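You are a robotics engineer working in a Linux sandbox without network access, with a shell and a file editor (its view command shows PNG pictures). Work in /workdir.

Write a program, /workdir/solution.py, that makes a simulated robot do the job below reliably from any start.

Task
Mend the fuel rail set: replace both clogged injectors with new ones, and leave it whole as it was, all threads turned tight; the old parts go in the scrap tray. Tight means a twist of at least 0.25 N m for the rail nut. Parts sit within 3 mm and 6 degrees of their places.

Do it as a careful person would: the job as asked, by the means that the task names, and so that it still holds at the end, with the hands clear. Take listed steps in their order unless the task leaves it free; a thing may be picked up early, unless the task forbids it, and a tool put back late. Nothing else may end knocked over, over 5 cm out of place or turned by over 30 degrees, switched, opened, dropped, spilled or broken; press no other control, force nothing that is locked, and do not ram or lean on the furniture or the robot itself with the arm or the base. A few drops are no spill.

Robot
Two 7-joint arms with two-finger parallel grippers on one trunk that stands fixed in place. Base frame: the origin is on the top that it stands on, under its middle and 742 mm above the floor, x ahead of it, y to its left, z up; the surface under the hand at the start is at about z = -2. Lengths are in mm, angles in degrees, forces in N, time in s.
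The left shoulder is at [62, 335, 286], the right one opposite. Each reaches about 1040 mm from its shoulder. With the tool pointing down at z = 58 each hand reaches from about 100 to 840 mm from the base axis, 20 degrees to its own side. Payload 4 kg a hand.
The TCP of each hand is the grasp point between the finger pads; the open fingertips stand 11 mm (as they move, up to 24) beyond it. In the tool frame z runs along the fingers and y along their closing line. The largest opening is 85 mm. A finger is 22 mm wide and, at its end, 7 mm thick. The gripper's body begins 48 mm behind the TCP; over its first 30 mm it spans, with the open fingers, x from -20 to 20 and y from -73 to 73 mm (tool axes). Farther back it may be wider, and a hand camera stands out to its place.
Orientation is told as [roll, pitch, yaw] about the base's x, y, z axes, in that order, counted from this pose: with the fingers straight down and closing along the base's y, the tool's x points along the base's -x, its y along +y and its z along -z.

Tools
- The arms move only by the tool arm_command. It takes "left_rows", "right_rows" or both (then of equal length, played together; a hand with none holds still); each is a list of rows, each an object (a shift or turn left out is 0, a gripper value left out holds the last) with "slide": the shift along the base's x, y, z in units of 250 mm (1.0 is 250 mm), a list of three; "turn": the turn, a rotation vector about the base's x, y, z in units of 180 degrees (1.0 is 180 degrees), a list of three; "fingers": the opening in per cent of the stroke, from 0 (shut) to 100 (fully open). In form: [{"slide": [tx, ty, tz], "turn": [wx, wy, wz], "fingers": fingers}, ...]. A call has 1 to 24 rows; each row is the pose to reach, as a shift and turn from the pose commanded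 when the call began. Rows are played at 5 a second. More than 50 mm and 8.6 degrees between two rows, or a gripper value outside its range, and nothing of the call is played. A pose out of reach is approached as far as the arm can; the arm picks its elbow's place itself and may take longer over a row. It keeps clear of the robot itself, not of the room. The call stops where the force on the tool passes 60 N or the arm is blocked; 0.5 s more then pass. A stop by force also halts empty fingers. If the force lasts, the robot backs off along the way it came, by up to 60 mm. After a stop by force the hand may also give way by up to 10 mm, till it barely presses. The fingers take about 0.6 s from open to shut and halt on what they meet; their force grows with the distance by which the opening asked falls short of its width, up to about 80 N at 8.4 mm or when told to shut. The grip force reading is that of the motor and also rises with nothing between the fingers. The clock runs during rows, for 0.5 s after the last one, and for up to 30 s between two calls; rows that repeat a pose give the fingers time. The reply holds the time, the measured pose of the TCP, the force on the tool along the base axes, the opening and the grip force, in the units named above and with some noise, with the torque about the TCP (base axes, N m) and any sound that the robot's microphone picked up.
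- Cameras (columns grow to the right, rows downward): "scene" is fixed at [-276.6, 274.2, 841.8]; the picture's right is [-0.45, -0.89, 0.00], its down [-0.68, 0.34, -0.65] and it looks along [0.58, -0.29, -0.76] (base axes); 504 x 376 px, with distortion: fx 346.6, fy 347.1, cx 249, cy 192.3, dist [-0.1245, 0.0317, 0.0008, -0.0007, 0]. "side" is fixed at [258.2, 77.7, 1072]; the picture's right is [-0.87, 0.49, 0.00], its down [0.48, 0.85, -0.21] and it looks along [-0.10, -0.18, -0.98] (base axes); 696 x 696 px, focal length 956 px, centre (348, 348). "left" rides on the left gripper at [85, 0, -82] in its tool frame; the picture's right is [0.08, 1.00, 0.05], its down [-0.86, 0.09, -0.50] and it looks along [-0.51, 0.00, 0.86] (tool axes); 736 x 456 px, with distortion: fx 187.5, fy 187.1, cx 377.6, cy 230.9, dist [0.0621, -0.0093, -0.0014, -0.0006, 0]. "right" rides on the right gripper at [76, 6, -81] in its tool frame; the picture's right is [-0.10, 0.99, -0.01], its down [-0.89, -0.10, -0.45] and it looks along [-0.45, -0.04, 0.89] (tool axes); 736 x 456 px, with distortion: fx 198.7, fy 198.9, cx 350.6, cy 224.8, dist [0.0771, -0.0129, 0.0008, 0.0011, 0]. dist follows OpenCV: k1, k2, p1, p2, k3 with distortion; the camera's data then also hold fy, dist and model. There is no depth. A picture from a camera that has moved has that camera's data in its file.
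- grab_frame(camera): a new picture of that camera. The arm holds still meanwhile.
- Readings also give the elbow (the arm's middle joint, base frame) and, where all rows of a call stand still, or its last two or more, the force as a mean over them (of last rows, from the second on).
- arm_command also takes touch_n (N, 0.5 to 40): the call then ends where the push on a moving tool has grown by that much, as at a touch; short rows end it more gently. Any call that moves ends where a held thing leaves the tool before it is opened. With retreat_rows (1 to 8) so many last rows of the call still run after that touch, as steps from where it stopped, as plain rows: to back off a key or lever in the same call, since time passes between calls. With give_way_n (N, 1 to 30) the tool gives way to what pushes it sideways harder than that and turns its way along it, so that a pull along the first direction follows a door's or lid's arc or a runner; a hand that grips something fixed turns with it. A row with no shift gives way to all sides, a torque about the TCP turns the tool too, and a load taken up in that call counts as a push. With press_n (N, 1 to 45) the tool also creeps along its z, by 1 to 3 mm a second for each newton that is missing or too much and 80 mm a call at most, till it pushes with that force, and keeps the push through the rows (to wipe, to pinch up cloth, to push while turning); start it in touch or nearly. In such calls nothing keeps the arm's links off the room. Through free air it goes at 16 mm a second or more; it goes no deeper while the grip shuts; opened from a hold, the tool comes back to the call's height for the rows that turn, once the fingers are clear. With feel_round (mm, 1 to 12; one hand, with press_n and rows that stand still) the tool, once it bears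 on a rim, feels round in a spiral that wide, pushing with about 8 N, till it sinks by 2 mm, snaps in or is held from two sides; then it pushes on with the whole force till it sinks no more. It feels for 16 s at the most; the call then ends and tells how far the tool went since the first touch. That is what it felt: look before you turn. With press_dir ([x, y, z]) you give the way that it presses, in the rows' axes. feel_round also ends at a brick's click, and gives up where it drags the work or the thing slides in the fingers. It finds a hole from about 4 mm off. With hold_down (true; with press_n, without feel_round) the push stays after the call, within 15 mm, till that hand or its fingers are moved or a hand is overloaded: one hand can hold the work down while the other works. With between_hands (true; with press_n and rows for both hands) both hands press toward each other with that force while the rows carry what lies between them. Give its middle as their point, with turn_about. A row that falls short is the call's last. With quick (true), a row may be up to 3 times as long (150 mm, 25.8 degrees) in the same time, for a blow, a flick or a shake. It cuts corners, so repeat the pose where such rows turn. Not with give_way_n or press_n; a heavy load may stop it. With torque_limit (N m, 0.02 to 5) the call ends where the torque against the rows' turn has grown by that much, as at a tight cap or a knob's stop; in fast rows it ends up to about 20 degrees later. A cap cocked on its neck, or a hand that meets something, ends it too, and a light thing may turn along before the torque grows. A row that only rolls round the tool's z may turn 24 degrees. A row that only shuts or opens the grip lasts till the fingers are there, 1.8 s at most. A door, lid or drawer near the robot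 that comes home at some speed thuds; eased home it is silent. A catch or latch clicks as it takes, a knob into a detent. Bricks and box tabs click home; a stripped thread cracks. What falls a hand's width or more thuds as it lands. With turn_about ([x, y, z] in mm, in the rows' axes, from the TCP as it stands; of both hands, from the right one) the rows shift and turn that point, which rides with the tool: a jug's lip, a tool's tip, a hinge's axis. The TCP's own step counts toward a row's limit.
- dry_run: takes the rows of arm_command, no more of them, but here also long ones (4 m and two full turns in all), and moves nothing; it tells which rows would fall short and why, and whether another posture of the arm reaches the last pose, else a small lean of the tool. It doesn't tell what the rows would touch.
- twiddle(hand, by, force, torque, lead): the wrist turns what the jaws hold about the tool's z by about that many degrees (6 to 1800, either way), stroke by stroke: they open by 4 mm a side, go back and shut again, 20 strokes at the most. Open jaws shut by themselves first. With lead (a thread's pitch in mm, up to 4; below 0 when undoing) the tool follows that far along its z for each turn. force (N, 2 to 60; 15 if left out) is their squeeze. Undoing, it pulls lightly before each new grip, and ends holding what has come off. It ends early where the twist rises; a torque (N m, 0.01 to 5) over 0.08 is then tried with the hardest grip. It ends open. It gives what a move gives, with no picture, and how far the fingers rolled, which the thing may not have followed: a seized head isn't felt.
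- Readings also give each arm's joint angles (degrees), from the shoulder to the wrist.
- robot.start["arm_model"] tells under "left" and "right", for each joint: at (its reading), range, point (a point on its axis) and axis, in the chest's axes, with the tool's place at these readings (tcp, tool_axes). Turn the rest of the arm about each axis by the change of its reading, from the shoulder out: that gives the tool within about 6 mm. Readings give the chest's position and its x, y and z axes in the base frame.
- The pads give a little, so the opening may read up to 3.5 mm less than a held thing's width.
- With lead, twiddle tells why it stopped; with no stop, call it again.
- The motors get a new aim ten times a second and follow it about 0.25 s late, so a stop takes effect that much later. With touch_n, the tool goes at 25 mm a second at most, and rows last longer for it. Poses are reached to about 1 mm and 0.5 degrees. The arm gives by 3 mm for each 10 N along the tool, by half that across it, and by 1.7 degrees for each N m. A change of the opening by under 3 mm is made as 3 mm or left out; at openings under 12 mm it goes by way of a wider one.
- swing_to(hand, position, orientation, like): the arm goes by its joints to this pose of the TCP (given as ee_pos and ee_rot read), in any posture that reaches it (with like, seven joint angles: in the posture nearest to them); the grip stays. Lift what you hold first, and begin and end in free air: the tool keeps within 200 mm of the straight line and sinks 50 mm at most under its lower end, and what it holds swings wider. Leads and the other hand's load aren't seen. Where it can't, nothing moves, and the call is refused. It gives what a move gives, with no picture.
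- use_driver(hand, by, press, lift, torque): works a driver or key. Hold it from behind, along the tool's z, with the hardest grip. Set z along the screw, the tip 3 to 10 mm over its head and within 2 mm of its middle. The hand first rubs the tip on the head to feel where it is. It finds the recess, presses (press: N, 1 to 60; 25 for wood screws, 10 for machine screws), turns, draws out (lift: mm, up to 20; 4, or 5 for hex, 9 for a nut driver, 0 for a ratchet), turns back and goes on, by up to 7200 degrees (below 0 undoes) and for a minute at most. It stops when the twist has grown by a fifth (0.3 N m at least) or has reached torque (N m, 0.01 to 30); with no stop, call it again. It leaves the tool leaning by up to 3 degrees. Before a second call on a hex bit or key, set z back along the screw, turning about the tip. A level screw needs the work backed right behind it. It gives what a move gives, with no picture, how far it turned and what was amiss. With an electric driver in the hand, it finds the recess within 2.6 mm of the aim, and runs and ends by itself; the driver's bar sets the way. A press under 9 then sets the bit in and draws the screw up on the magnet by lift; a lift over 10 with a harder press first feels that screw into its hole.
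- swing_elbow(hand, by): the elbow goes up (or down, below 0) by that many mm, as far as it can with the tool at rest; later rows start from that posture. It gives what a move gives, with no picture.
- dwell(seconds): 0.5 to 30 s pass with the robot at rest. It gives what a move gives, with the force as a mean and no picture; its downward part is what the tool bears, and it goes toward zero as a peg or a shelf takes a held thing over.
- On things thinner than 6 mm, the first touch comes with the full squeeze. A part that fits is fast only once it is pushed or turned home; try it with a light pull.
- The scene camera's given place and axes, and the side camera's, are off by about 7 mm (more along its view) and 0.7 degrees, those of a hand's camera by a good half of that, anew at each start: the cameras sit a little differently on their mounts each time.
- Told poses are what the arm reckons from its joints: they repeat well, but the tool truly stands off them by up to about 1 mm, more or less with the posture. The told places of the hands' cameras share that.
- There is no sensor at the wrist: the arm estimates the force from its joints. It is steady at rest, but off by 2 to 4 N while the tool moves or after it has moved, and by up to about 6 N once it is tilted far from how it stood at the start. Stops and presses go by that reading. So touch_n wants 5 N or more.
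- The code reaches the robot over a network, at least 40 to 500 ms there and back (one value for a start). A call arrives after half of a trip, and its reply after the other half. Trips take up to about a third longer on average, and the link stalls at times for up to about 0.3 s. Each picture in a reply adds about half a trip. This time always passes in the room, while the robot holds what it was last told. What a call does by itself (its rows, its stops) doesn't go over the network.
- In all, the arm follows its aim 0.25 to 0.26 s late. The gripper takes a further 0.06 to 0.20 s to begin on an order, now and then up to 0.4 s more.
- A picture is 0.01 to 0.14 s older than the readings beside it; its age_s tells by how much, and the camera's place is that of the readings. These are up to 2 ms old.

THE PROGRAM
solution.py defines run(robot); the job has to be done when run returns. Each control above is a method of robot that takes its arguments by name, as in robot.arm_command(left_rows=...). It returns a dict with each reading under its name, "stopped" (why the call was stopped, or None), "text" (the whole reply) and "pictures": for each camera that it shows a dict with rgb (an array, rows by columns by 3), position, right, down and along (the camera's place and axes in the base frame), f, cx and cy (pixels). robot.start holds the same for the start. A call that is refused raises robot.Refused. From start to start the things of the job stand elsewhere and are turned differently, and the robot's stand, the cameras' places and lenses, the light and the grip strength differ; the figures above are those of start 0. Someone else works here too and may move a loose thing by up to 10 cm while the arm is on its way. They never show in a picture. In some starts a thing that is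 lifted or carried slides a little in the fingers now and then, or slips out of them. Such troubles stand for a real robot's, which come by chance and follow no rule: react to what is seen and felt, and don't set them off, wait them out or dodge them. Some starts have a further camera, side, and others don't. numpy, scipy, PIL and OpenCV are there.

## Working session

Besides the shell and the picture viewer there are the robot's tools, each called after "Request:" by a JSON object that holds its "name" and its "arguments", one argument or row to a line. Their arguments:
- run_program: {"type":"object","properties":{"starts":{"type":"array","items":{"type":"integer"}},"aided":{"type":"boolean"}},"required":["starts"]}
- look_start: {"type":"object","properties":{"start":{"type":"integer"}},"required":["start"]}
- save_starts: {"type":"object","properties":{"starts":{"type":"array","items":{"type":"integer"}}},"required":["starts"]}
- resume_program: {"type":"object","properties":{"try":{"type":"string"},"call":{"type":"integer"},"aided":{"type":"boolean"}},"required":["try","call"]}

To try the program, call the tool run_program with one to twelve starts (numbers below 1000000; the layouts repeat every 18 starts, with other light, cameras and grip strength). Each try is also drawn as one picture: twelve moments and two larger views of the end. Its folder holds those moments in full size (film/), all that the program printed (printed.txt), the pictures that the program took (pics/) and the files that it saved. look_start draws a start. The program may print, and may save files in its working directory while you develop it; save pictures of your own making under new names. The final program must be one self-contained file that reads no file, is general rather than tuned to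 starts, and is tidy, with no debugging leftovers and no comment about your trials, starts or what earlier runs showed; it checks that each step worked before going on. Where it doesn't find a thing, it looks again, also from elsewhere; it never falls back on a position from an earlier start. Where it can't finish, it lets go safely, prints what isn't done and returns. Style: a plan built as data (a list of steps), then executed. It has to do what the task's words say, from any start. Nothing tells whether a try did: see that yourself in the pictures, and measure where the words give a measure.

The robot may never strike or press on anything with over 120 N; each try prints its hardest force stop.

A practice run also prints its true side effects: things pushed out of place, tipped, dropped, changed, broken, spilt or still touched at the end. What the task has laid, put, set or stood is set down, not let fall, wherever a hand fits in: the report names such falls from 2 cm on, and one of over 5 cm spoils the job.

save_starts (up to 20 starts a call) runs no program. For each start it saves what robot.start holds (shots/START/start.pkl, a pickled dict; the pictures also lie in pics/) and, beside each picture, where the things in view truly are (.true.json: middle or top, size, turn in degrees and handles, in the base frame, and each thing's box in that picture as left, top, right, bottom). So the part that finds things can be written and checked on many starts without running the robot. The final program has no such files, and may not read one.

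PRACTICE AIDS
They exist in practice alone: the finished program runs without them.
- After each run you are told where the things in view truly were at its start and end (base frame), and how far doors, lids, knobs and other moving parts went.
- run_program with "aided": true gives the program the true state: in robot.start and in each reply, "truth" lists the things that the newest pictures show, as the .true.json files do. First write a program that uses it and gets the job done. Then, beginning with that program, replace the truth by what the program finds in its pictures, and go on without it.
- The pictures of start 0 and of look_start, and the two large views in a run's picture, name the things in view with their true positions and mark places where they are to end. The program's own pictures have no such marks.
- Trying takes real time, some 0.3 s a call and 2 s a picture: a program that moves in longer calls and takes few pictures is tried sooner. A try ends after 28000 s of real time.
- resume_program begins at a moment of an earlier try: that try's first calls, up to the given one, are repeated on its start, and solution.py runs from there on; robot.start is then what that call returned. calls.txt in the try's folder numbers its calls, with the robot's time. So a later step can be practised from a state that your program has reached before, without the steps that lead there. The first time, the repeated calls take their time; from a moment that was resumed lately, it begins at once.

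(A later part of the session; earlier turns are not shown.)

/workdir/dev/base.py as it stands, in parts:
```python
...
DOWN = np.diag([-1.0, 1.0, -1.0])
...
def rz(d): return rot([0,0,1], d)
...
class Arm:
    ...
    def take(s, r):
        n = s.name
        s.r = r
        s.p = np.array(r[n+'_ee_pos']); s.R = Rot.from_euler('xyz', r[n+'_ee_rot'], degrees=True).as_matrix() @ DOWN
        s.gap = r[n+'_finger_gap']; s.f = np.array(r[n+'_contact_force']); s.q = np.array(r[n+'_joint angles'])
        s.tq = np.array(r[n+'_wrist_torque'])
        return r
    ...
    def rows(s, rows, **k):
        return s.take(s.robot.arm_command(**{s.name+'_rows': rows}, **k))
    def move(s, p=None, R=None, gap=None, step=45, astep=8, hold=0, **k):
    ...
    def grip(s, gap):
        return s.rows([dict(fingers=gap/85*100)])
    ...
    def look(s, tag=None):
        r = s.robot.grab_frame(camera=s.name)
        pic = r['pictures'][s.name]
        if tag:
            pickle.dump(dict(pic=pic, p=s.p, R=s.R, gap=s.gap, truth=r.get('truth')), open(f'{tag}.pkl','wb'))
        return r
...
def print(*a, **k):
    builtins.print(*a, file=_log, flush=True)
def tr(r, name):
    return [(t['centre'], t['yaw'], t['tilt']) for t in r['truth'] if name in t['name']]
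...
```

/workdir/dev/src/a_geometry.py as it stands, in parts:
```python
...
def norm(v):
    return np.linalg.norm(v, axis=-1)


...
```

```bash
cd /workdir; cat dev/e5.py | head -40; head -20 runs/007*/log.txt | cut -c1-170
```

```text
def run(robot):
    L = Arm(robot,'left'); Rr = Arm(robot,'right')
    Rr.move([235.5, -24.5, 132], step=20); Rr.show('at'); Rr.look('a')
    Rr.grip(0); Rr.show('grip'); Rr.look('b')
    for i in range(8):
        Rr.rows([dict(slide=[0,0,2.5/250])]); Rr.show('pull')
    r = Rr.look('c'); print(tr(r,'rail'), tr(r,'inj'))
    Rr.rows([dict(slide=[0,0,15/250])]); Rr.look('d')
    Rr.rows([dict(slide=[0,0,40/250])]); Rr.look('e')
    Rr.move([330,-460,200], rz(-170)@DOWN); Rr.show('over'); print(Rr.q)
    Rr.move([330,-460,48]); Rr.show('over'); print(Rr.q)
    Rr.move([330,-460,30], step=2, touch_n=6); Rr.show('down'); Rr.look('f')
    Rr.grip(50); Rr.move([330,-460,100]); r = Rr.look('g'); print(tr(r,'rail'))
    Rr.move([330,-400,220]); 
    Rr.move([248,-127,200], rz(-80)@DOWN); Rr.show('over'); print(Rr.q); Rr.look('h')
    Rr.move([248,-127,125]); Rr.look('i')
    Rr.move([248,-127,130], rz(10)@DOWN); Rr.show('over'); print(Rr.q); Rr.look('j')
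    Rr.move([248,-127,97], gap=40); Rr.show('at'); Rr.look('k')
    Rr.grip(0); Rr.show('grip'); Rr.look('l')
    for i in range(8):
        Rr.rows([dict(slide=[0,0,2/250])]); Rr.show('pull')
    r = Rr.look('m'); print(tr(r,'inj'))
    Rr.rows([dict(slide=[0,0,25/250])]); Rr.look('n')
    L.move([215,-30,260], rz(10)@DOWN) if False else None
    Rr.move([292,-315,200]); Rr.look('o')
    Rr.move([292,-315,68]); Rr.move([292,-315,50], step=2, touch_n=6); Rr.show('down')
    Rr.grip(45); Rr.move([292,-315,130]); r = Rr.look('p'); print(tr(r,'clog'))
    Rr.move([270,-250,220]); Rr.move([248,-127,200]); Rr.move([248,-127,100]); Rr.look('q')
    Rr.move([248,-127,200])
at t 131.9 [235.5 -24.4 131.5] [0.1, 0.3, -80.1] gap 50.4 gf 0.0 F [-1.8  0.9 -0.3] T [-0.04 -0.11  0.05] None ["right joints allow a turn about the tool's z of: [270.0, 
grip t 133.5 [235.6 -24.5 131.9] [0.1, 0.3, -80.1] gap 21.3 gf 79.8 F [-1.5  0.5 -0.3] T [-0.06 -0.17  0.05] None ["right joints allow a turn about the tool's z of: [270.
pull t 134.5 [235.6 -24.7 133.1] [0.1, 0.3, -80.1] gap 21.3 gf 79.9 F [-1.1  1.6 -2.7] T [-0.17 -0.1   0.05] None ["right joints allow a turn about the tool's z of: [270.
pull t 135.3 [235.7 -24.5 136.1] [0.1, 0.3, -80.1] gap 21.3 gf 79.7 F [-0.8  1.4 -3.4] T [-0.15 -0.04  0.  ] None ["right joints allow a turn about the tool's z of: [270.
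pull t 136.1 [235.8 -24.4 138.8] [0.1, 0.3, -80.1] gap 20.8 gf 79.2 F [-1.   1.7 -3.7] T [-0.2  -0.04  0.  ] None ["right joints allow a turn about the tool's z of: [270.
pull t 136.9 [235.6 -24.7 141. ] [0.1, 0.3, -80.1] gap 20.8 gf 79.6 F [-0.4  1.9 -4.6] T [-0.18  0.04  0.02] None ["right joints allow a turn about the tool's z of: [270.
pull t 137.7 [235.8 -24.8 144.1] [0.1, 0.3, -80.1] gap 20.8 gf 80.2 F [-1.2  1.1 -4.9] T [-0.04 -0.05 -0.01] None ["right joints allow a turn about the tool's z of: [270.
pull t 138.6 [235.7 -25.  146.4] [0.2, 0.3, -80.1] gap 20.8 gf 79.8 F [-0.3  1.7 -3.3] T [-0.14  0.07 -0.06] None ["right joints allow a turn about the tool's z of: [270.
pull t 139.4 [235.9 -24.9 149.4] [0.2, 0.3, -80.1] gap 20.8 gf 79.2 F [-0.3  1.  -4.2] T [-0.07  0.11 -0.04] None ["right joints allow a turn about the tool's z of: [260.
pull t 140.2 [236.  -24.7 151.8] [0.1, 0.3, -80.1] gap 20.8 gf 79.9 F [-0.9  0.8 -4. ] T [-0.03  0.07  0.01] None ["right joints allow a turn about the tool's z of: [260.
[([235.0, -25.0, 135.0], -80.0, 0), ([301.0, 290.0, 5.0], 44.0, 0), ([439.0, -298.0, 5.0], 32.0, 0)] [([214.0, 76.0, 72.0], -80.0, 0), ([225.0, 9.0, 72.0], -80.0, 0), ([2
over t 145.3 [ 329.9 -460.6  199.3] [0.2, -0.3, -170.0] gap 20.8 gf 79.5 F [-1.2  2.1 -2.1] T [-0.26 -0.12 -0.04] None ["right joints allow a turn about the tool's z of: 
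[-67.8  12.2 -48.7 119.7  11.8  52.9  22.5]
over t 146.7 [ 330.5 -458.6   48.4] [0.0, -0.2, -170.0] gap 20.8 gf 80.2 F [-1.4  0.4 -2.1] T [-0.11 -0.25 -0.05] None ["right joints allow a turn about the tool's z of: 
[-45.7  31.7 -26.7 132.3  37.   23.3  -2.3]
down t 149.2 [ 330.4 -459.8   36.9] [0.0, 0.4, -170.1] gap 20.8 gf 80.1 F [-1.5 -0.2 -2.5] T [ 0.07 -0.18 -0.12] stopped in row 9 (right hand): the force on the tool chan
[([331.0, -459.0, 20.0], -170.0, 0), ([301.0, 290.0, 5.0], 44.0, 0), ([439.0, -298.0, 5.0], 32.0, 0)]
over t 156.1 [ 248.3 -126.8  199.3] [-0.2, -0.4, -79.8] gap 49.9 gf 0.1 F [-0.5 -0.6 -0.9] T [ 0.13 -0.11 -0.02] None ["right joints allow a turn about the tool's z of: [
[-13.7  16.  -72.3 122.6  19.   54.5  30.8]
over t 160.4 [ 247.7 -127.6  129.5] [0.2, 0.2, 10.3] gap 49.9 gf 0.0 F [-1.6  1.3  0.5] T [-0.23 -0.32  0.03] None ["right joints allow a turn about the tool's z of: [360
```

```bash
cd /workdir/dev; cat > common.py <<'E'
def fine(A,p,R):
    A.move(p,R,hold=1)
    for k in range(2):
        if np.linalg.norm(A.p-p)>0.2: A.move(p,R,hold=1)
def sh(A,tag):
    r=A.r; print(tag,r['t'],A.p,r[A.name+'_ee_rot'],'gap',A.gap,'F',A.f,'Tz',A.tq[2],(r['stopped'] or '')[:90],[l for l in r['text'].split('\n') if not l.startswith(('left','right_','chest','t:','right joints','stopped'))])
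U=np.array([0,0,1.])
E
cat > e10.py <<'E'
def run(robot):
    A = Arm(robot,'right'); sh(A,'start')
    P=np.array([235.5,-24.5,132]); R0=rz(-80.15)@DOWN
    fine(A,P,R0); A.grip(0); sh(A,'grip')
    for o in ((0,0,0),(1,0,0),(0,1,0),(-1,0,0),(0,-1,0),(2,0,0),(0,2,0),(0,0,.5),(0,0,-.5),(0,0,1),(0,0,0)):
        A.rows([dict(slide=[0,0,(154-A.p[2])*k/3/250]) for k in (1,2,3)]); sh(A,'   up')
        fine(A,P+[o[0],o[1],20],rz(o[2])@R0)
        A.rows([dict(slide=[0,0,-k*2/250]) for k in range(1,13)],touch_n=8); sh(A,str(o))
    for k in range(5):
        A.rows([dict(slide=[0,0,-2.5/250])]); sh(A,'   push')
    A.rows([dict(slide=[0,0,A.f[2]*.3/250])]); sh(A,' relax')
    A.grip(50); A.move(P+70*U); r=A.look('a'); print(tr(r,'rail'))
    R1=rz(-90)@DOWN
    A.move([439.5,-298.5,200],R1); A.move([439.5,-298.5,80],R1); A.look('b'); fine(A,np.array([439.3,-298.3,24.5]),R1); A.grip(0); sh(A,'nut'); A.look('c')
    A.move([439.5,-298.5,200],R1); N=np.array([261.15,-172.85,150.]); R2=rz(-80)@DOWN
    A.move(N+40*U,R2); r=A.look('d'); print(tr(r,'nut'),A.q)
    for o in ((0,0),(1,0),(0,1),(-1,0),(0,-1),(2,0),(0,2),(-2,0),(0,-2),(0,0)):
        A.rows([dict(slide=[0,0,(165-A.p[2])/250])]); sh(A,'   up')
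        fine(A,N+[*o,15],R2)
        A.rows([dict(slide=[0,0,-k*1.5/250]) for k in range(1,13)],touch_n=6); sh(A,str(o))
    r=A.look('e'); print(tr(r,'nut'),A.q)
E
cat base.py common.py e10.py > ../solution.py
```

```text
(no output)
```

Request:
{"name": "resume_program", "arguments": {
  "try": "006_start0",
  "call": 59,
  "aided": true
}}

```text
start 0: the program ran to its end; ended at 290 s after 129 calls; force stops 0; side effects: inj nut is still touched; picture: runs/012_start0/film.png
truly, at the start (base frame, mm): fuel rail middle [235.0, -24.0, 115.0], turned -80.0 degrees; port injector middle [214.0, 76.0, 72.0], turned -80.0 degrees; port injector middle [225.0, 9.0, 72.0], turned -80.0 degrees; port injector middle [279.0, 148.0, 8.0], turned 57.0 degrees; port injector middle [33.0, 201.0, 8.0], turned 75.0 degrees; rail nut middle [210.0, 124.0, 133.0], turned -71.0 degrees; rail nut middle [261.0, -173.0, 132.0], turned -149.0 degrees; clogged injector middle [236.0, -59.0, 72.0], turned -80.0 degrees; clogged injector middle [248.0, -127.0, 72.0], turned -80.0 degrees; scrap tray inside top [292.0, -315.0, 2.0], turned 113.0 degrees; leaflet middle [484.0, 116.0, 128.0], turned -84.0 degrees; scrap tray middle [292.0, -315.0, 16.0], turned -67.0 degrees
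truly, at the end (base frame, mm): fuel rail middle [235.0, -25.0, 115.0], turned -80.0 degrees; port injector middle [214.0, 76.0, 72.0], turned -80.0 degrees; port injector middle [225.0, 9.0, 72.0], turned -80.0 degrees; port injector middle [279.0, 148.0, 8.0], turned 59.0 degrees; port injector middle [33.0, 201.0, 8.0], turned 75.0 degrees; rail nut middle [301.0, 290.0, 5.0], turned 44.0 degrees; rail nut middle [261.0, -173.0, 138.0], turned 45.0 degrees; clogged injector middle [236.0, -59.0, 72.0], turned -80.0 degrees; clogged injector middle [248.0, -127.0, 72.0], turned -80.0 degrees; scrap tray inside top [292.0, -315.0, 2.0], turned 113.0 degrees; scrap tray middle [292.0, -315.0, 16.0], turned -67.0 degrees; leaflet middle [484.0, 116.0, 128.0], turned -84.0 degrees
```

```bash
cd /workdir; cat $(ls -d runs/* | tail -1)/log.txt | sed 's/stopped in row.*hand): the force[^[]*/touch /' | cut -c1-200; tail -1 $(ls -d runs/* | tail -1)/calls.txt
```

```text
start 130.7 [235.1 -24.3 190.3] [0.2, 0.3, -80.1] gap 50.4 F [-0.4  0.6 -1.1] Tz 0.04  ['taken']
grip 135.2 [235.7 -24.5 132. ] [0.2, 0.3, -80.2] gap 20.8 F [-1.5  2.  -0.2] Tz 0.04  []
   up 136.4 [235.2 -24.8 154.7] [0.2, 0.3, -80.1] gap 20.8 F [-2.2  2.2 -4.4] Tz -0.09  []
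(0, 0, 0) 142.6 [235.8 -24.  132.3] [0.1, 0.3, -80.2] gap 20.8 F [ 0.2  0.9 -2.1] Tz -0.07 touch []
   up 143.8 [235.5 -24.5 153.6] [0.1, 0.3, -80.2] gap 20.8 F [-0.7  0.6 -2.8] Tz -0.14  []
(1, 0, 0) 150.2 [235.9 -24.1 132.4] [0.0, 0.4, -80.2] gap 20.8 F [-0.9  0.4 -3.2] Tz -0.13 touch []
   up 151.4 [236.1 -24.6 153.3] [0.1, 0.3, -80.2] gap 20.8 F [-1.1  1.1 -3.3] Tz -0.2  []
(0, 1, 0) 157.2 [235.6 -23.8 133.8] [0.2, -0.3, -80.2] gap 20.8 F [-1.7  1.6 -1.3] Tz -0.04 touch []
   up 158.5 [235.3 -24.1 154.7] [0.2, -0.3, -80.2] gap 20.8 F [-1.4  1.1 -3.7] Tz -0.11  []
(-1, 0, 0) 164.8 [235.8 -24.  132.6] [0.0, 0.2, -80.2] gap 20.8 F [-1.3  0.  -2.6] Tz 0.01 touch []
   up 165.9 [234.9 -24.2 153.2] [-0.2, -0.3, -79.7] gap 20.8 F [-2.   0.8 -2.6] Tz -0.08  []
(0, -1, 0) 172.2 [235.9 -24.5 132.1] [0.2, 0.5, -80.2] gap 20.8 F [-0.7  2.2 -1.6] Tz -0.06 touch []
   up 173.4 [236.3 -24.8 154.2] [-0.1, 0.0, -80.2] gap 20.8 F [-1.6 -0.4 -3.5] Tz 0.01  []
(2, 0, 0) 179.5 [237.1 -24.3 132.2] [0.0, 0.5, -80.2] gap 20.8 F [-3.5  0.9 -2. ] Tz 0.05 touch []
   up 180.8 [237.8 -24.9 154.3] [0.2, -0.2, -80.3] gap 20.8 F [-1.7  0.6 -3.6] Tz -0.08  []
(0, 2, 0) 185.6 [235.6 -23.9 145.8] [0.3, 0.4, -80.1] gap 20.8 F [ 1.6 -0.8 -2. ] Tz -0.01 touch []
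   up 186.8 [235.  -22.2 154.2] [0.0, 0.0, -79.6] gap 20.8 F [-1.5 -0.6 -3.7] Tz -0.02  []
(0, 0, 0.5) 192.0 [236.4 -24.3 132.1] [0.1, 0.0, -79.9] gap 20.8 F [ 0.7  1.4 -2.5] Tz -0.22 touch []
   up 193.2 [234.9 -25.5 154.1] [0.0, 0.0, -79.5] gap 20.8 F [-1.2 -0.1 -4. ] Tz -0.02  []
(0, 0, -0.5) 198.2 [235.2 -24.6 144.3] [0.3, -1.7, -80.9] gap 20.8 F [-1.4  1.8 -3.3] Tz 0.08 touch []
   up 199.4 [235.  -24.7 154.4] [0.3, -1.8, -80.9] gap 20.8 F [-1.7  0.1 -3. ] Tz 0.03  []
(0, 0, 1) 204.0 [234.7 -24.8 148.3] [-0.2, 0.3, -79.2] gap 20.8 F [-1.1  0.  -1.8] Tz -0.09 touch []
   up 205.4 [235.  -24.6 154. ] [-0.2, 0.1, -79.2] gap 20.8 F [-1.8 -0.5 -3.8] Tz -0.1  []
(0, 0, 0) 211.4 [235.9 -24.6 132.1] [0.2, -0.1, -80.2] gap 20.8 F [ 0.   1.5 -1.7] Tz -0.01 touch []
   push 212.2 [235.8 -24.6 131.9] [0.3, 0.0, -80.2] gap 20.8 F [0.5 1.8 5.2] Tz 0.0  []
   push 213.1 [235.8 -24.6 131.9] [0.2, 0.0, -80.2] gap 20.8 F [ 0.3  0.6 10.7] Tz -0.01  []
   push 213.9 [235.8 -24.6 131.8] [0.2, 0.0, -80.2] gap 20.8 F [-0.5 -1.4 18.4] Tz 0.0  []
   push 214.7 [235.8 -24.6 131.8] [0.2, 0.0, -80.2] gap 20.8 F [-0.9 -2.5 23.9] Tz -0.02  []
   push 215.5 [235.8 -24.6 131.8] [0.2, 0.0, -80.2] gap 20.8 F [-1.3 -4.3 31.8] Tz -0.02  []
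 relax 216.3 [235.8 -24.5 131.8] [0.2, 0.0, -80.2] gap 20.8 F [0.5 1.7 5.4] Tz 0.02  []
[([235.0, -25.0, 115.0], -80.0, 0), ([301.0, 290.0, 5.0], 44.0, 0), ([439.0, -298.0, 5.0], 32.0, 0)]
nut 228.9 [ 439.5 -298.3   25. ] [-0.4, 0.1, -90.2] gap 23.7 F [-1.2  0.3 -0.4] Tz 0.09  []
[([301.0, 290.0, 5.0], 44.0, 0), ([260.0, -173.0, 170.0], 42.0, 1)] [-28.7  14.  -76.5 127.   17.7  51.2  41.1]
   up 233.4 [ 261.8 -172.4  165.8] [0.0, -0.2, -80.2] gap 23.7 F [-0.6  1.3  0.3] Tz -0.02  []
(0, 0) 238.5 [ 261.5 -173.1  158. ] [-0.2, -0.2, -80.2] gap 23.7 F [-1.  -0.7  3.5] Tz -0.04 touch []
   up 239.4 [ 260.5 -172.4  165. ] [0.0, 0.0, -80.1] gap 23.7 F [-0.1  0.6 -2.2] Tz -0.05  []
(1, 0) 244.2 [ 261.4 -173.2  158. ] [0.0, 0.0, -79.8] gap 23.7 F [-1.6  2.3  0.6] Tz 0.03 touch []
   up 245.1 [ 261.9 -173.1  165. ] [0.1, -0.1, -79.8] gap 23.7 F [-0.9 -0.3 -1.8] Tz -0.05  []
(0, 1) 249.9 [ 261.1 -172.5  159.7] [0.4, -0.3, -79.6] gap 23.7 F [-0.2 -1.9 -1. ] Tz -0.11 touch []
   up 250.7 [ 260.8 -171.   165. ] [0.3, -0.1, -79.7] gap 23.7 F [-1.3  0.8 -1.1] Tz -0.15  []
(-1, 0) 255.7 [ 261.4 -172.9  158.2] [0.2, -0.1, -79.6] gap 23.7 F [ 1.8  1.6 -1.6] Tz -0.1 touch []
   up 256.5 [ 259.4 -173.5  165.5] [0.4, -0.2, -79.6] gap 23.7 F [-0.8  1.3 -0.6] Tz -0.07  []
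(0, -1) 261.6 [ 261.3 -173.   158.4] [0.3, -0.1, -80.1] gap 23.7 F [1.1 2.1 0.2] Tz 0.01 touch []
   up 262.6 [ 260.6 -174.2  165. ] [0.2, -0.1, -80.1] gap 23.7 F [-2.2  1.3 -1.9] Tz -0.05  []
(2, 0) 267.3 [ 261.5 -172.7  158.3] [-0.4, -0.2, -80.1] gap 23.7 F [-3.6  3.2 -5.6] Tz -0.04 touch []
   up 268.1 [ 263.6 -172.7  167.5] [-0.1, -0.3, -80.1] gap 23.7 F [-1.8  1.5 -1.3] Tz 0.02  []
(0, 2) 273.0 [ 261.1 -172.   160.5] [0.1, 0.2, -80.1] gap 23.7 F [-1.1 -0.5 -0.5] Tz -0.04 touch []
   up 273.8 [ 260.3 -170.5  164.9] [0.1, 0.2, -80.1] gap 23.7 F [-1.   1.  -2.8] Tz -0.08  []
(-2, 0) 278.6 [ 260.  -172.4  160.9] [0.0, -0.1, -80.3] gap 23.7 F [-0.5  0.3 -1.5] Tz -0.03 touch []
   up 279.4 [ 258.5 -171.8  165.1] [0.0, 0.0, -80.3] gap 23.7 F [-1.2  0.2 -1.8] Tz -0.05  []
(0, -2) 284.3 [ 261.5 -174.   160.4] [0.2, 0.2, -80.0] gap 23.7 F [-0.9  2.   0.1] Tz -0.02 touch []
   up 285.2 [ 260.8 -175.5  164.9] [0.1, 0.1, -80.1] gap 23.7 F [-1.1  1.5 -1.4] Tz -0.05  []
(0, 0) 290.2 [ 261.1 -173.4  158.3] [0.1, 0.1, -80.1] gap 23.7 F [-1.1  0.4  0.3] Tz 0.02 touch []
[([301.0, 290.0, 5.0], 44.0, 0), ([261.0, -173.0, 138.0], 45.0, 0)] [-19.   17.3 -67.5 130.8  22.9  44.6  35.7]
188 290.3 s grab_frame
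```

```bash
cd /workdir/dev; cat > e11.py <<'E'
def roll(A,by,dz,step=24,**k):
    n=int(np.ceil(abs(by)/step)); return A.rows([dict(turn=[0,0,by*i/n/180],slide=[0,0,dz*i/n/250]) for i in range(1,n+1)],**k)
def run(robot):
    A = Arm(robot,'right'); A.rows([{}]); sh(A,'start')
    roll(A,-150,-1.5,torque_limit=.4); sh(A,'first'); print(A.q)
    for i in range(11):
        A.grip(36); y=A.r['right_ee_rot'][2]; by=(30-y)%360
        n=int(np.ceil(by/24)); d=np.array([261.3,-172.95,A.p[2]])-A.p
        roll(A,by,0); sh(A,'  back'); print(A.q)
        A.grip(0); sh(A,'  grip')
        r=roll(A,-260,-.9,torque_limit=.4); sh(A,'stroke'); print(A.q)
        if r['stopped']: print(r['stopped'])
        if r['stopped'] and A.p[2]<152: break
    r=A.look(); print(tr(r,'nut'))
    for i in range(10):
        roll(A,-2,0); sh(A,'small')
    r=A.look(); print(tr(r,'nut'))
    A.grip(36); roll(A,60,0)
    A.take(robot.twiddle(hand='right',by=60,force=40,torque=.4,lead=1.25)); sh(A,'tw'); print(A.r['stopped'])
    r=A.look(); print(tr(r,'nut'))
    A.move(A.p+40*U)
E
cat base.py common.py e11.py > ../solution.py
```

```text
(no output)
```

Request:
{"name": "resume_program", "arguments": {
  "try": "012_start0",
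  "call": 187,
  "aided": true
}}

```text
start 0: the program ran to its end; ended at 420 s after 55 calls; force stops 0; side effects: none; picture: runs/013_start0/film.png
truly, at the start (base frame, mm): fuel rail middle [235.0, -24.0, 115.0], turned -80.0 degrees; port injector middle [214.0, 76.0, 72.0], turned -80.0 degrees; port injector middle [225.0, 9.0, 72.0], turned -80.0 degrees; port injector middle [279.0, 148.0, 8.0], turned 57.0 degrees; port injector middle [33.0, 201.0, 8.0], turned 75.0 degrees; rail nut middle [210.0, 124.0, 133.0], turned -71.0 degrees; rail nut middle [261.0, -173.0, 132.0], turned -149.0 degrees; clogged injector middle [236.0, -59.0, 72.0], turned -80.0 degrees; clogged injector middle [248.0, -127.0, 72.0], turned -80.0 degrees; scrap tray inside top [292.0, -315.0, 2.0], turned 113.0 degrees; leaflet middle [484.0, 116.0, 128.0], turned -84.0 degrees; scrap tray middle [292.0, -315.0, 16.0], turned -67.0 degrees
truly, at the end (base frame, mm): fuel rail middle [236.0, -25.0, 115.0], turned -81.0 degrees; port injector middle [214.0, 76.0, 72.0], turned -80.0 degrees; port injector middle [225.0, 9.0, 72.0], turned -80.0 degrees; port injector middle [279.0, 148.0, 8.0], turned 59.0 degrees; port injector middle [33.0, 201.0, 8.0], turned 75.0 degrees; rail nut middle [301.0, 290.0, 5.0], turned 44.0 degrees; rail nut middle [261.0, -173.0, 131.0], turned -100.0 degrees; clogged injector middle [236.0, -59.0, 72.0], turned -80.0 degrees; clogged injector middle [248.0, -127.0, 72.0], turned -80.0 degrees; scrap tray inside top [292.0, -315.0, 2.0], turned 113.0 degrees; scrap tray middle [292.0, -315.0, 16.0], turned -67.0 degrees; leaflet middle [484.0, 116.0, 128.0], turned -84.0 degrees
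```

```bash
cd /workdir; cat $(ls -d runs/* | tail -1)/log.txt | cut -c1-260; tail -1 $(ls -d runs/* | tail -1)/calls.txt
```

```text
start 291.0 [ 261.3 -173.1  158.3] [0.1, 0.1, -80.1] gap 23.7 F [-1.2  0.6  0.1] Tz 0.0  []
first 293.9 [ 261.2 -173.9  157.9] [0.0, 0.1, 129.6] gap 23.7 F [-1.5 -2.   2.8] Tz 0.01  []
[ 57.5   6.3  21.8 132.9  -3.4  41.3 -83.6]
  back 299.8 [ 261.1 -172.8  157. ] [0.1, 0.0, 30.7] gap 36.4 F [-1.6  0.4 -0.5] Tz -0.06  []
[-22.1  48.5 -99.2 130.8  51.9  69.8 105.5]
  grip 301.0 [ 261.5 -172.8  156.8] [0.0, 0.1, 30.6] gap 23.1 F [-0.7 -0.5 -0.3] Tz -0.06  []
stroke 305.9 [ 261.1 -173.8  155.5] [0.0, 0.2, 130.1] gap 23.1 F [-0.1 -3.7  0.3] Tz 0.02  []
[ 47.5   6.6  10.7 132.8  -1.5  40.7 -85.7]
  back 311.8 [ 261.2 -172.6  155.3] [0.2, 0.2, 30.8] gap 35.9 F [-2.2  0.3  0.3] Tz 0.01  []
[-22.5  46.5 -97.1 130.8  50.9  67.5 107.7]
  grip 313.0 [ 261.3 -173.1  155.8] [0.0, 0.2, 30.6] gap 23.7 F [-1.4 -1.   0.5] Tz 0.02  []
stroke 317.2 [ 261.6 -174.2  154.7] [0.0, 0.2, 130.3] gap 23.7 F [ 0.7 -4.2 -0.6] Tz 0.06  []
[ 54.6   6.7  18.7 133.2  -3.   40.5 -83.5]
  back 323.0 [ 261.5 -172.8  155.8] [0.2, 0.0, 30.4] gap 35.9 F [-1.6  1.2 -0.2] Tz -0.06  []
[-22.3  48.1 -98.5 130.9  51.8  69.1 105.8]
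  grip 324.2 [ 261.4 -173.1  155.8] [0.2, 0.0, 30.4] gap 23.7 F [-1.2  0.9 -0.5] Tz -0.07  []
stroke 328.4 [ 261.4 -174.   154.4] [0.0, 0.3, 129.9] gap 23.7 F [ 0.9 -2.5 -0.6] Tz -0.03  []
[ 50.8   6.8  14.3 133.   -2.2  40.4 -85. ]
  back 334.3 [ 261.8 -172.9  154.3] [0.1, -0.1, 30.6] gap 36.4 F [-0.9  1.3 -0.4] Tz 0.0  []
[-22.4  46.7 -97.2 131.   51.4  67.5 107. ]
  grip 335.3 [ 261.6 -172.9  154.1] [0.0, 0.0, 30.5] gap 23.1 F [-0.4  0.7  0.4] Tz 0.03  []
stroke 339.6 [ 261.2 -173.6  152.8] [0.0, 0.2, 129.9] gap 23.1 F [-1.3 -2.1  0.3] Tz 0.05  []
[ 53.6   7.   17.6 133.3  -3.   40.  -83.9]
  back 344.7 [ 261.3 -173.2  152.9] [0.2, -0.1, 30.3] gap 35.6 F [-0.8  1.3  0.1] Tz -0.02  []
[ -21.1   51.6 -100.7  131.3   53.9   72.3  102.1]
  grip 346.0 [ 261.3 -173.2  153. ] [0.1, -0.1, 30.2] gap 23.7 F [-0.7  1.7  0.6] Tz 0.0  []
stroke 350.8 [ 261.5 -173.7  151.8] [0.0, 0.3, 129.6] gap 23.7 F [ 0.6 -4.6 -0.4] Tz -0.03  []
[ 49.3   7.1  12.8 133.3  -2.   39.7 -85.5]
  back 356.5 [ 261.3 -172.4  152.4] [0.0, 0.1, 30.8] gap 35.6 F [-1.2  0.9 -0.8] Tz 0.19  []
[-22.3  45.5 -95.8 131.1  50.9  66.  108.3]
  grip 357.7 [ 261.4 -172.8  152.4] [-0.1, 0.1, 30.7] gap 23.7 F [ 0.1 -0.5  0.1] Tz 0.21  []
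stroke 361.8 [ 261.3 -173.9  151.2] [-0.1, 0.2, 130.2] gap 23.7 F [ 1.7 -3.2 -0.2] Tz 0.02  []
[ 56.    7.2  20.3 133.7  -3.5  39.5 -83. ]
  back 367.7 [ 260.9 -172.5  151.6] [0.1, -0.1, 30.7] gap 36.4 F [-1.3  0.8 -0.2] Tz -0.13  []
[-21.4  49.4 -98.7 131.4  53.1  69.8 104.2]
  grip 368.9 [ 261.3 -173.1  151.7] [-0.1, -0.1, 30.6] gap 23.7 F [ 0.  -1.5  0.2] Tz -0.13  []
stroke 375.0 [ 261.4 -173.9  150.6] [-0.2, 0.1, 130.2] gap 23.7 F [ 0.8 -3.6  0.1] Tz 0.11  []
[ 44.8   7.3   7.9 133.4  -1.4  39.2 -85.6]
  back 380.8 [ 261.2 -173.   150.3] [-0.1, 0.0, 30.6] gap 35.9 F [-1.1  0.6  0.2] Tz 0.01  []
[-20.7  50.8 -99.4 131.4  53.9  71.2 102.8]
  grip 382.0 [ 261.3 -173.3  150.4] [-0.1, 0.0, 30.5] gap 23.1 F [ 0.5 -0.5 -0.3] Tz 0.01  []
stroke 386.1 [ 261.5 -174.1  149.1] [-0.2, 0.2, 130.1] gap 23.1 F [ 0.2 -4.3  0.4] Tz -0.06  []
[ 50.6   7.4  14.4 133.8  -2.6  38.9 -84.2]
  back 391.8 [ 261.7 -172.9  149.5] [0.4, 0.1, 30.6] gap 35.6 F [-0.6  1.5 -0.9] Tz 0.04  []
[-22.6  45.2 -94.9 131.4  51.   64.8 108.7]
  grip 393.0 [ 261.8 -173.   149.7] [0.2, 0.1, 30.5] gap 23.7 F [ 0.5  0.9 -0.2] Tz 0.05  []
stroke 394.8 [ 261.2 -173.   149.1] [0.1, 0.0, -32.2] gap 23.7 F [-2.4  0.5 -0.5] Tz -0.36 stopped in row 4 (right hand): the torque grew by the amount asked; the commanded pose is  []
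[-22.4  28.  -79.4 131.6  37.4  49.3  65.7]
stopped in row 4 (right hand): the torque grew by the amount asked; the commanded pose is now the measured one
[([301.0, 290.0, 5.0], 44.0, 0), ([261.0, -173.0, 131.0], -86.0, 0)]
small 395.8 [ 261.1 -172.8  148.8] [0.2, 0.4, -32.9] gap 23.7 F [-3.8  2.7 -0.7] Tz 0.11  []
small 396.6 [ 261.1 -172.9  148.8] [0.3, 0.6, -34.7] gap 23.7 F [-4.3  4.3 -0.8] Tz 0.27  []
small 397.4 [ 261.1 -172.9  148.7] [0.3, 0.6, -37.0] gap 23.7 F [-4.   2.9 -0.5] Tz 0.19  []
small 398.2 [ 261.1 -172.9  148.7] [0.3, 0.4, -38.6] gap 23.7 F [-4.8  4.2 -0.5] Tz 0.24  []
small 399.0 [ 261.1 -172.9  148.6] [0.3, 0.5, -40.8] gap 23.7 F [-5.3  4.4 -0.1] Tz 0.31  []
small 399.8 [ 261.1 -172.9  148.6] [0.3, 0.5, -42.4] gap 23.7 F [-4.8  3.5 -0.6] Tz 0.48  []
small 400.6 [ 261.1 -172.9  148.5] [0.3, 0.6, -44.3] gap 23.7 F [-1.4  1.9 -0.7] Tz 0.54  []
small 402.2 [ 261.2 -172.9  148.4] [0.3, 0.5, -46.9] gap 23.7 F [-1.3  2.5 -4.6] Tz 0.27  []
small 403.0 [ 261.1 -172.8  148.3] [0.3, 0.6, -48.6] gap 23.1 F [-0.9  1.3 -2.4] Tz 0.49  []
small 403.8 [ 261.1 -172.8  148.3] [0.2, 0.6, -50.6] gap 23.1 F [-0.2  1.9 -2. ] Tz 0.43  []
[([301.0, 290.0, 5.0], 44.0, 0), ([261.0, -173.0, 131.0], -98.0, 0)]
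tw 418.8 [ 262.  -173.   148.2] [0.2, 0.3, 7.1] gap 34.3 F [-1.4  0.8 -1. ] Tz 0.01 the twist at the wrist rose to the torque asked for ['fingers rolled: 1.0', 'strokes: 2']
the twist at the wrist rose to the torque asked for
[([301.0, 290.0, 5.0], 44.0, 0), ([261.0, -173.0, 131.0], -100.0, 0)]
242 419.8 s arm_command
```

```bash
cd /workdir/dev; tail -7 ../runs/013_start0/calls.txt; cat > e12.py <<'E'
def roll(A,by,dz,step=24,**k):
    n=int(np.ceil(abs(by)/step)); return A.rows([dict(turn=[0,0,by*i/n/180],slide=[0,0,dz*i/n/250]) for i in range(1,n+1)],**k)
def run(robot):
    A = Arm(robot,'right'); A.rows([{}]); sh(A,'start')
    for i in range(24):
        roll(A,-3,0); sh(A,'small')
        if i%3==2: r=A.look(); print(tr(r,'nut'))
    A.grip(36); sh(A,'open'); A.grip(0); sh(A,'shut')
    for i in range(24):
        roll(A,3,0); sh(A,'undo')
        if i%3==2: r=A.look(); print(tr(r,'nut'))
    A.grip(36); roll(A,60,0)
    A.take(robot.twiddle(hand='right',by=200,force=40,torque=.4,lead=1.25)); sh(A,'tw'); print(A.r['stopped'])
    r=A.look(); print(tr(r,'nut'))
    A.move(A.p+40*U)
E
cat base.py common.py e12.py > ../solution.py
```

```text
236 403.8 s arm_command
237 403.9 s grab_frame
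238 406.0 s arm_command
239 407.3 s arm_command
240 418.8 s twiddle
241 418.9 s grab_frame
242 419.8 s arm_command
```

Request:
{"name": "resume_program", "arguments": {
  "try": "013_start0",
  "call": 236,
  "aided": true
}}

```text
start 0: the program ran to its end; ended at 468 s after 72 calls; force stops 0; side effects: none; picture: runs/014_start0/film.png
truly, at the start (base frame, mm): fuel rail middle [235.0, -24.0, 115.0], turned -80.0 degrees; port injector middle [214.0, 76.0, 72.0], turned -80.0 degrees; port injector middle [225.0, 9.0, 72.0], turned -80.0 degrees; port injector middle [279.0, 148.0, 8.0], turned 57.0 degrees; port injector middle [33.0, 201.0, 8.0], turned 75.0 degrees; rail nut middle [210.0, 124.0, 133.0], turned -71.0 degrees; rail nut middle [261.0, -173.0, 132.0], turned -149.0 degrees; clogged injector middle [236.0, -59.0, 72.0], turned -80.0 degrees; clogged injector middle [248.0, -127.0, 72.0], turned -80.0 degrees; scrap tray inside top [292.0, -315.0, 2.0], turned 113.0 degrees; leaflet middle [484.0, 116.0, 128.0], turned -84.0 degrees; scrap tray middle [292.0, -315.0, 16.0], turned -67.0 degrees
truly, at the end (base frame, mm): fuel rail middle [235.0, -25.0, 115.0], turned -80.0 degrees; port injector middle [214.0, 76.0, 72.0], turned -80.0 degrees; port injector middle [225.0, 9.0, 72.0], turned -80.0 degrees; port injector middle [279.0, 148.0, 8.0], turned 59.0 degrees; port injector middle [33.0, 201.0, 8.0], turned 75.0 degrees; rail nut middle [301.0, 290.0, 5.0], turned 44.0 degrees; rail nut middle [261.0, -173.0, 131.0], turned -96.0 degrees; clogged injector middle [236.0, -59.0, 72.0], turned -80.0 degrees; clogged injector middle [248.0, -127.0, 72.0], turned -80.0 degrees; scrap tray inside top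 [292.0, -315.0, 2.0], turned 113.0 degrees; scrap tray middle [292.0, -315.0, 16.0], turned -67.0 degrees; leaflet middle [484.0, 116.0, 128.0], turned -84.0 degrees
```

```bash
cd /workdir; cat $(ls -d runs/* | tail -1)/log.txt | cut -c1-230; tail -1 $(ls -d runs/* | tail -1)/calls.txt
```

```text
start 404.8 [ 261.2 -172.9  148.3] [0.3, 0.6, -51.2] gap 23.1 F [ 1.   3.6 -6.8] Tz 0.24  []
small 405.6 [ 261.1 -172.8  148.2] [0.3, 0.4, -53.6] gap 23.1 F [-0.7  1.5 -3.9] Tz 0.44  []
small 406.5 [ 261.1 -172.8  148.2] [0.2, 0.4, -56.4] gap 22.9 F [ 1.5  3.1 -7.4] Tz 0.53  []
small 407.4 [ 261.1 -172.8  148.1] [0.2, 0.4, -59.1] gap 22.9 F [ 1.3  3.6 -6.5] Tz 0.61  []
[([301.0, 290.0, 5.0], 44.0, 0), ([261.0, -173.0, 131.0], -104.0, 0)]
small 408.5 [ 261.2 -172.8  148.1] [0.1, 0.5, -62.1] gap 23.1 F [ 1.9  3.9 -8.7] Tz 0.65  []
small 409.3 [ 261.2 -172.7  148. ] [0.1, 0.5, -64.8] gap 23.1 F [ 1.9  2.  -7.3] Tz 0.82  []
small 410.1 [ 261.2 -172.7  148. ] [0.1, 0.4, -67.8] gap 23.1 F [-0.8  1.5 -2.4] Tz 1.04  []
[([301.0, 290.0, 5.0], 44.0, 0), ([261.0, -173.0, 131.0], -111.0, 0)]
small 411.1 [ 261.2 -172.7  148. ] [0.1, 0.5, -70.7] gap 23.1 F [ 0.6  2.3 -4. ] Tz 0.88  []
small 412.7 [ 261.1 -172.5  147.9] [0.3, 0.2, -74.4] gap 23.1 F [-0.3  1.6 -3.3] Tz 0.84  []
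small 413.5 [ 261.2 -172.6  147.9] [0.2, 0.3, -76.7] gap 23.7 F [-3.   2.4 -7.1] Tz 1.05  []
[([301.0, 290.0, 5.0], 44.0, 0), ([261.0, -173.0, 131.0], -116.0, 0)]
small 414.4 [ 261.3 -172.8  147.8] [0.1, 0.4, -79.6] gap 23.7 F [-1.2  1.7 -7.3] Tz 0.96  []
small 415.2 [ 261.3 -172.8  147.8] [0.1, 0.4, -82.7] gap 23.7 F [-0.1  2.5 -8. ] Tz 0.88  []
small 416.1 [ 261.5 -172.9  147.8] [0.2, 0.3, -86.2] gap 23.7 F [ 0.3  1.5 -5.8] Tz 0.62  []
[([301.0, 290.0, 5.0], 44.0, 0), ([261.0, -173.0, 131.0], -118.0, 0)]
small 417.1 [ 261.5 -172.8  147.8] [0.2, 0.3, -89.1] gap 23.7 F [  1.6   0.8 -11. ] Tz 0.64  []
small 417.9 [ 261.5 -173.   147.7] [0.2, 0.4, -92.3] gap 23.7 F [  0.6   2.2 -11.1] Tz 0.55  []
small 418.8 [ 261.5 -173.   147.8] [0.1, 0.5, -95.6] gap 23.7 F [  0.8   2.  -10.2] Tz 0.53  []
[([301.0, 290.0, 5.0], 44.0, 0), ([261.0, -173.0, 131.0], -118.0, 0)]
small 419.8 [ 261.5 -172.9  147.7] [0.3, 0.5, -98.5] gap 23.1 F [  1.    3.3 -10.2] Tz 0.4  []
small 420.6 [ 261.5 -173.1  147.8] [0.2, 0.5, -101.6] gap 23.1 F [ 0.1  2.  -7.9] Tz 0.52  []
small 421.4 [ 261.5 -173.2  147.8] [0.2, 0.5, -104.2] gap 22.9 F [-0.2  1.3 -5.1] Tz 0.81  []
[([301.0, 290.0, 5.0], 44.0, 0), ([261.0, -173.0, 131.0], -119.0, 0)]
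small 422.4 [ 261.6 -173.2  147.9] [0.1, 0.5, -106.7] gap 23.1 F [-0.4  2.6 -9.5] Tz 0.74  []
small 423.3 [ 261.6 -173.1  147.9] [0.1, 0.5, -109.4] gap 23.1 F [ 0.   1.3 -8.2] Tz 1.0  []
small 424.1 [ 261.6 -173.2  147.8] [0.1, 0.5, -112.7] gap 23.7 F [ 0.2  1.5 -6. ] Tz 1.01  []
[([301.0, 290.0, 5.0], 44.0, 0), ([261.0, -173.0, 131.0], -120.0, 0)]
small 425.1 [ 261.6 -173.3  147.8] [0.1, 0.5, -116.0] gap 23.7 F [ 0.9  0.2 -7.8] Tz 0.63  []
small 425.9 [ 261.5 -173.3  147.7] [0.1, 0.5, -118.7] gap 23.7 F [ 0.3  1.3 -8. ] Tz 0.77  []
small 426.7 [ 261.3 -173.5  147.5] [0.0, 0.5, -122.3] gap 23.7 F [ -0.8   1.7 -10.7] Tz 0.68  []
[([301.0, 290.0, 5.0], 44.0, 0), ([261.0, -173.0, 131.0], -121.0, 0)]
open 429.7 [ 261.3 -173.7  146.4] [0.0, 0.5, -123.2] gap 35.9 F [-0.3 -0.7  2.7] Tz 0.02  []
shut 430.9 [ 261.2 -173.3  147.8] [0.5, 0.1, -123.2] gap 23.7 F [-3.4  0.6  5.9] Tz 0.07  []
undo 431.7 [ 261.2 -173.4  147.8] [0.4, 0.4, -121.8] gap 23.7 F [-1.4  2.9 -5.5] Tz -0.68  []
undo 432.6 [ 261.1 -173.6  147.7] [0.3, 0.5, -118.7] gap 23.7 F [-1.3  1.9 -8. ] Tz -0.61  []
undo 433.4 [ 261.2 -173.4  147.7] [0.2, 0.4, -115.4] gap 23.7 F [ -1.6  -0.1 -10.3] Tz -0.43  []
[([301.0, 290.0, 5.0], 44.0, 0), ([261.0, -173.0, 131.0], -120.0, 0)]
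undo 434.4 [ 261.2 -173.4  147.7] [0.2, 0.5, -112.4] gap 23.7 F [ -1.5   2.4 -10.3] Tz -0.49  []
undo 435.2 [ 261.1 -173.6  147.7] [0.2, 0.6, -109.0] gap 23.1 F [-2.1  2.2 -7.8] Tz -0.26  []
undo 436.0 [ 261.3 -173.3  147.7] [0.1, 0.1, -106.3] gap 23.1 F [-3.1 -0.8 -6.5] Tz -0.18  []
[([301.0, 290.0, 5.0], 44.0, 0), ([261.0, -173.0, 131.0], -119.0, 0)]
undo 436.9 [ 261.2 -173.3  147.8] [0.2, 0.5, -103.6] gap 22.9 F [-3.4  1.5 -5.7] Tz -0.6  []
undo 437.8 [ 261.2 -173.6  147.8] [0.1, 0.6, -101.1] gap 23.1 F [-3.5  0.5 -3. ] Tz -0.77  []
undo 438.6 [ 261.2 -173.6  147.8] [0.1, 0.6, -97.9] gap 23.1 F [-0.8  2.5 -5.7] Tz -0.67  []
[([301.0, 290.0, 5.0], 44.0, 0), ([261.0, -173.0, 131.0], -116.0, 0)]
undo 439.6 [ 261.2 -173.6  147.8] [0.1, 0.7, -94.6] gap 23.1 F [-0.2  4.6 -9. ] Tz -0.58  []
undo 440.4 [ 261.2 -173.5  147.8] [0.2, 0.4, -91.8] gap 23.1 F [-0.5  0.1  0.9] Tz -0.66  []
undo 441.3 [ 261.2 -173.6  147.8] [0.2, 0.6, -88.7] gap 23.1 F [ 0.7  4.3 -8.6] Tz -0.61  []
[([301.0, 290.0, 5.0], 44.0, 0), ([261.0, -173.0, 131.0], -108.0, 0)]
undo 442.3 [ 261.2 -173.6  147.8] [0.2, 0.7, -85.4] gap 23.1 F [-2.7  1.7 -1.7] Tz -0.54  []
undo 443.1 [ 261.2 -173.5  147.8] [0.2, 0.6, -82.5] gap 23.1 F [-2.   1.8  3.8] Tz -0.48  []
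undo 443.9 [ 261.2 -173.5  147.8] [0.2, 0.5, -79.2] gap 23.1 F [-2.2  1.5 -4.9] Tz -0.58  []
[([301.0, 290.0, 5.0], 44.0, 0), ([261.0, -173.0, 131.0], -99.0, 0)]
undo 444.9 [ 261.2 -173.6  147.8] [0.2, 0.6, -76.1] gap 23.1 F [-2.1  2.6 -0.2] Tz -0.4  []
undo 445.7 [ 261.2 -173.5  147.8] [0.2, 0.6, -72.9] gap 23.1 F [-0.9  1.3 -4.8] Tz -0.4  []
undo 446.5 [ 261.3 -173.5  147.8] [0.3, 0.6, -69.8] gap 23.1 F [-1.8  1.4 -3.7] Tz -0.36  []
[([301.0, 290.0, 5.0], 44.0, 0), ([261.0, -173.0, 131.0], -90.0, 0)]
undo 447.5 [ 261.3 -173.5  147.8] [0.3, 0.6, -66.8] gap 23.1 F [ 1.1  3.6 -8.9] Tz -0.13  []
undo 448.3 [ 261.3 -173.5  147.8] [0.2, 0.6, -63.4] gap 23.1 F [-2.3 -0.2 -4.4] Tz -0.22  []
undo 449.3 [ 261.3 -173.5  147.8] [0.3, 0.5, -60.4] gap 23.1 F [-0.8  1.4 -4.8] Tz 0.0  []
[([301.0, 290.0, 5.0], 44.0, 0), ([261.0, -173.0, 131.0], -80.0, 0)]
undo 450.3 [ 261.3 -173.5  147.8] [0.3, 0.6, -57.4] gap 23.1 F [-0.9  2.8 -7.7] Tz -0.11  []
undo 451.1 [ 261.3 -173.5  147.8] [0.3, 0.6, -54.4] gap 23.1 F [-0.4  0.5 -5.5] Tz -0.1  []
undo 452.0 [ 261.3 -173.5  147.9] [0.3, 0.5, -51.4] gap 23.1 F [-0.1  0.8 -5.6] Tz 0.0  []
[([301.0, 290.0, 5.0], 44.0, 0), ([261.0, -173.0, 131.0], -70.0, 0)]
tw 466.9 [ 261.6 -173.2  148.3] [0.3, 0.3, -18.4] gap 34.8 F [-1.7  1.7  0. ] Tz -0.04 the twist at the wrist rose to the torque asked for ['fingers rolled: 21.0', 'strokes: 2']
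the twist at the wrist rose to the torque asked for
[([301.0, 290.0, 5.0], 44.0, 0), ([261.0, -173.0, 131.0], -96.0, 0)]
308 467.9 s arm_command
```

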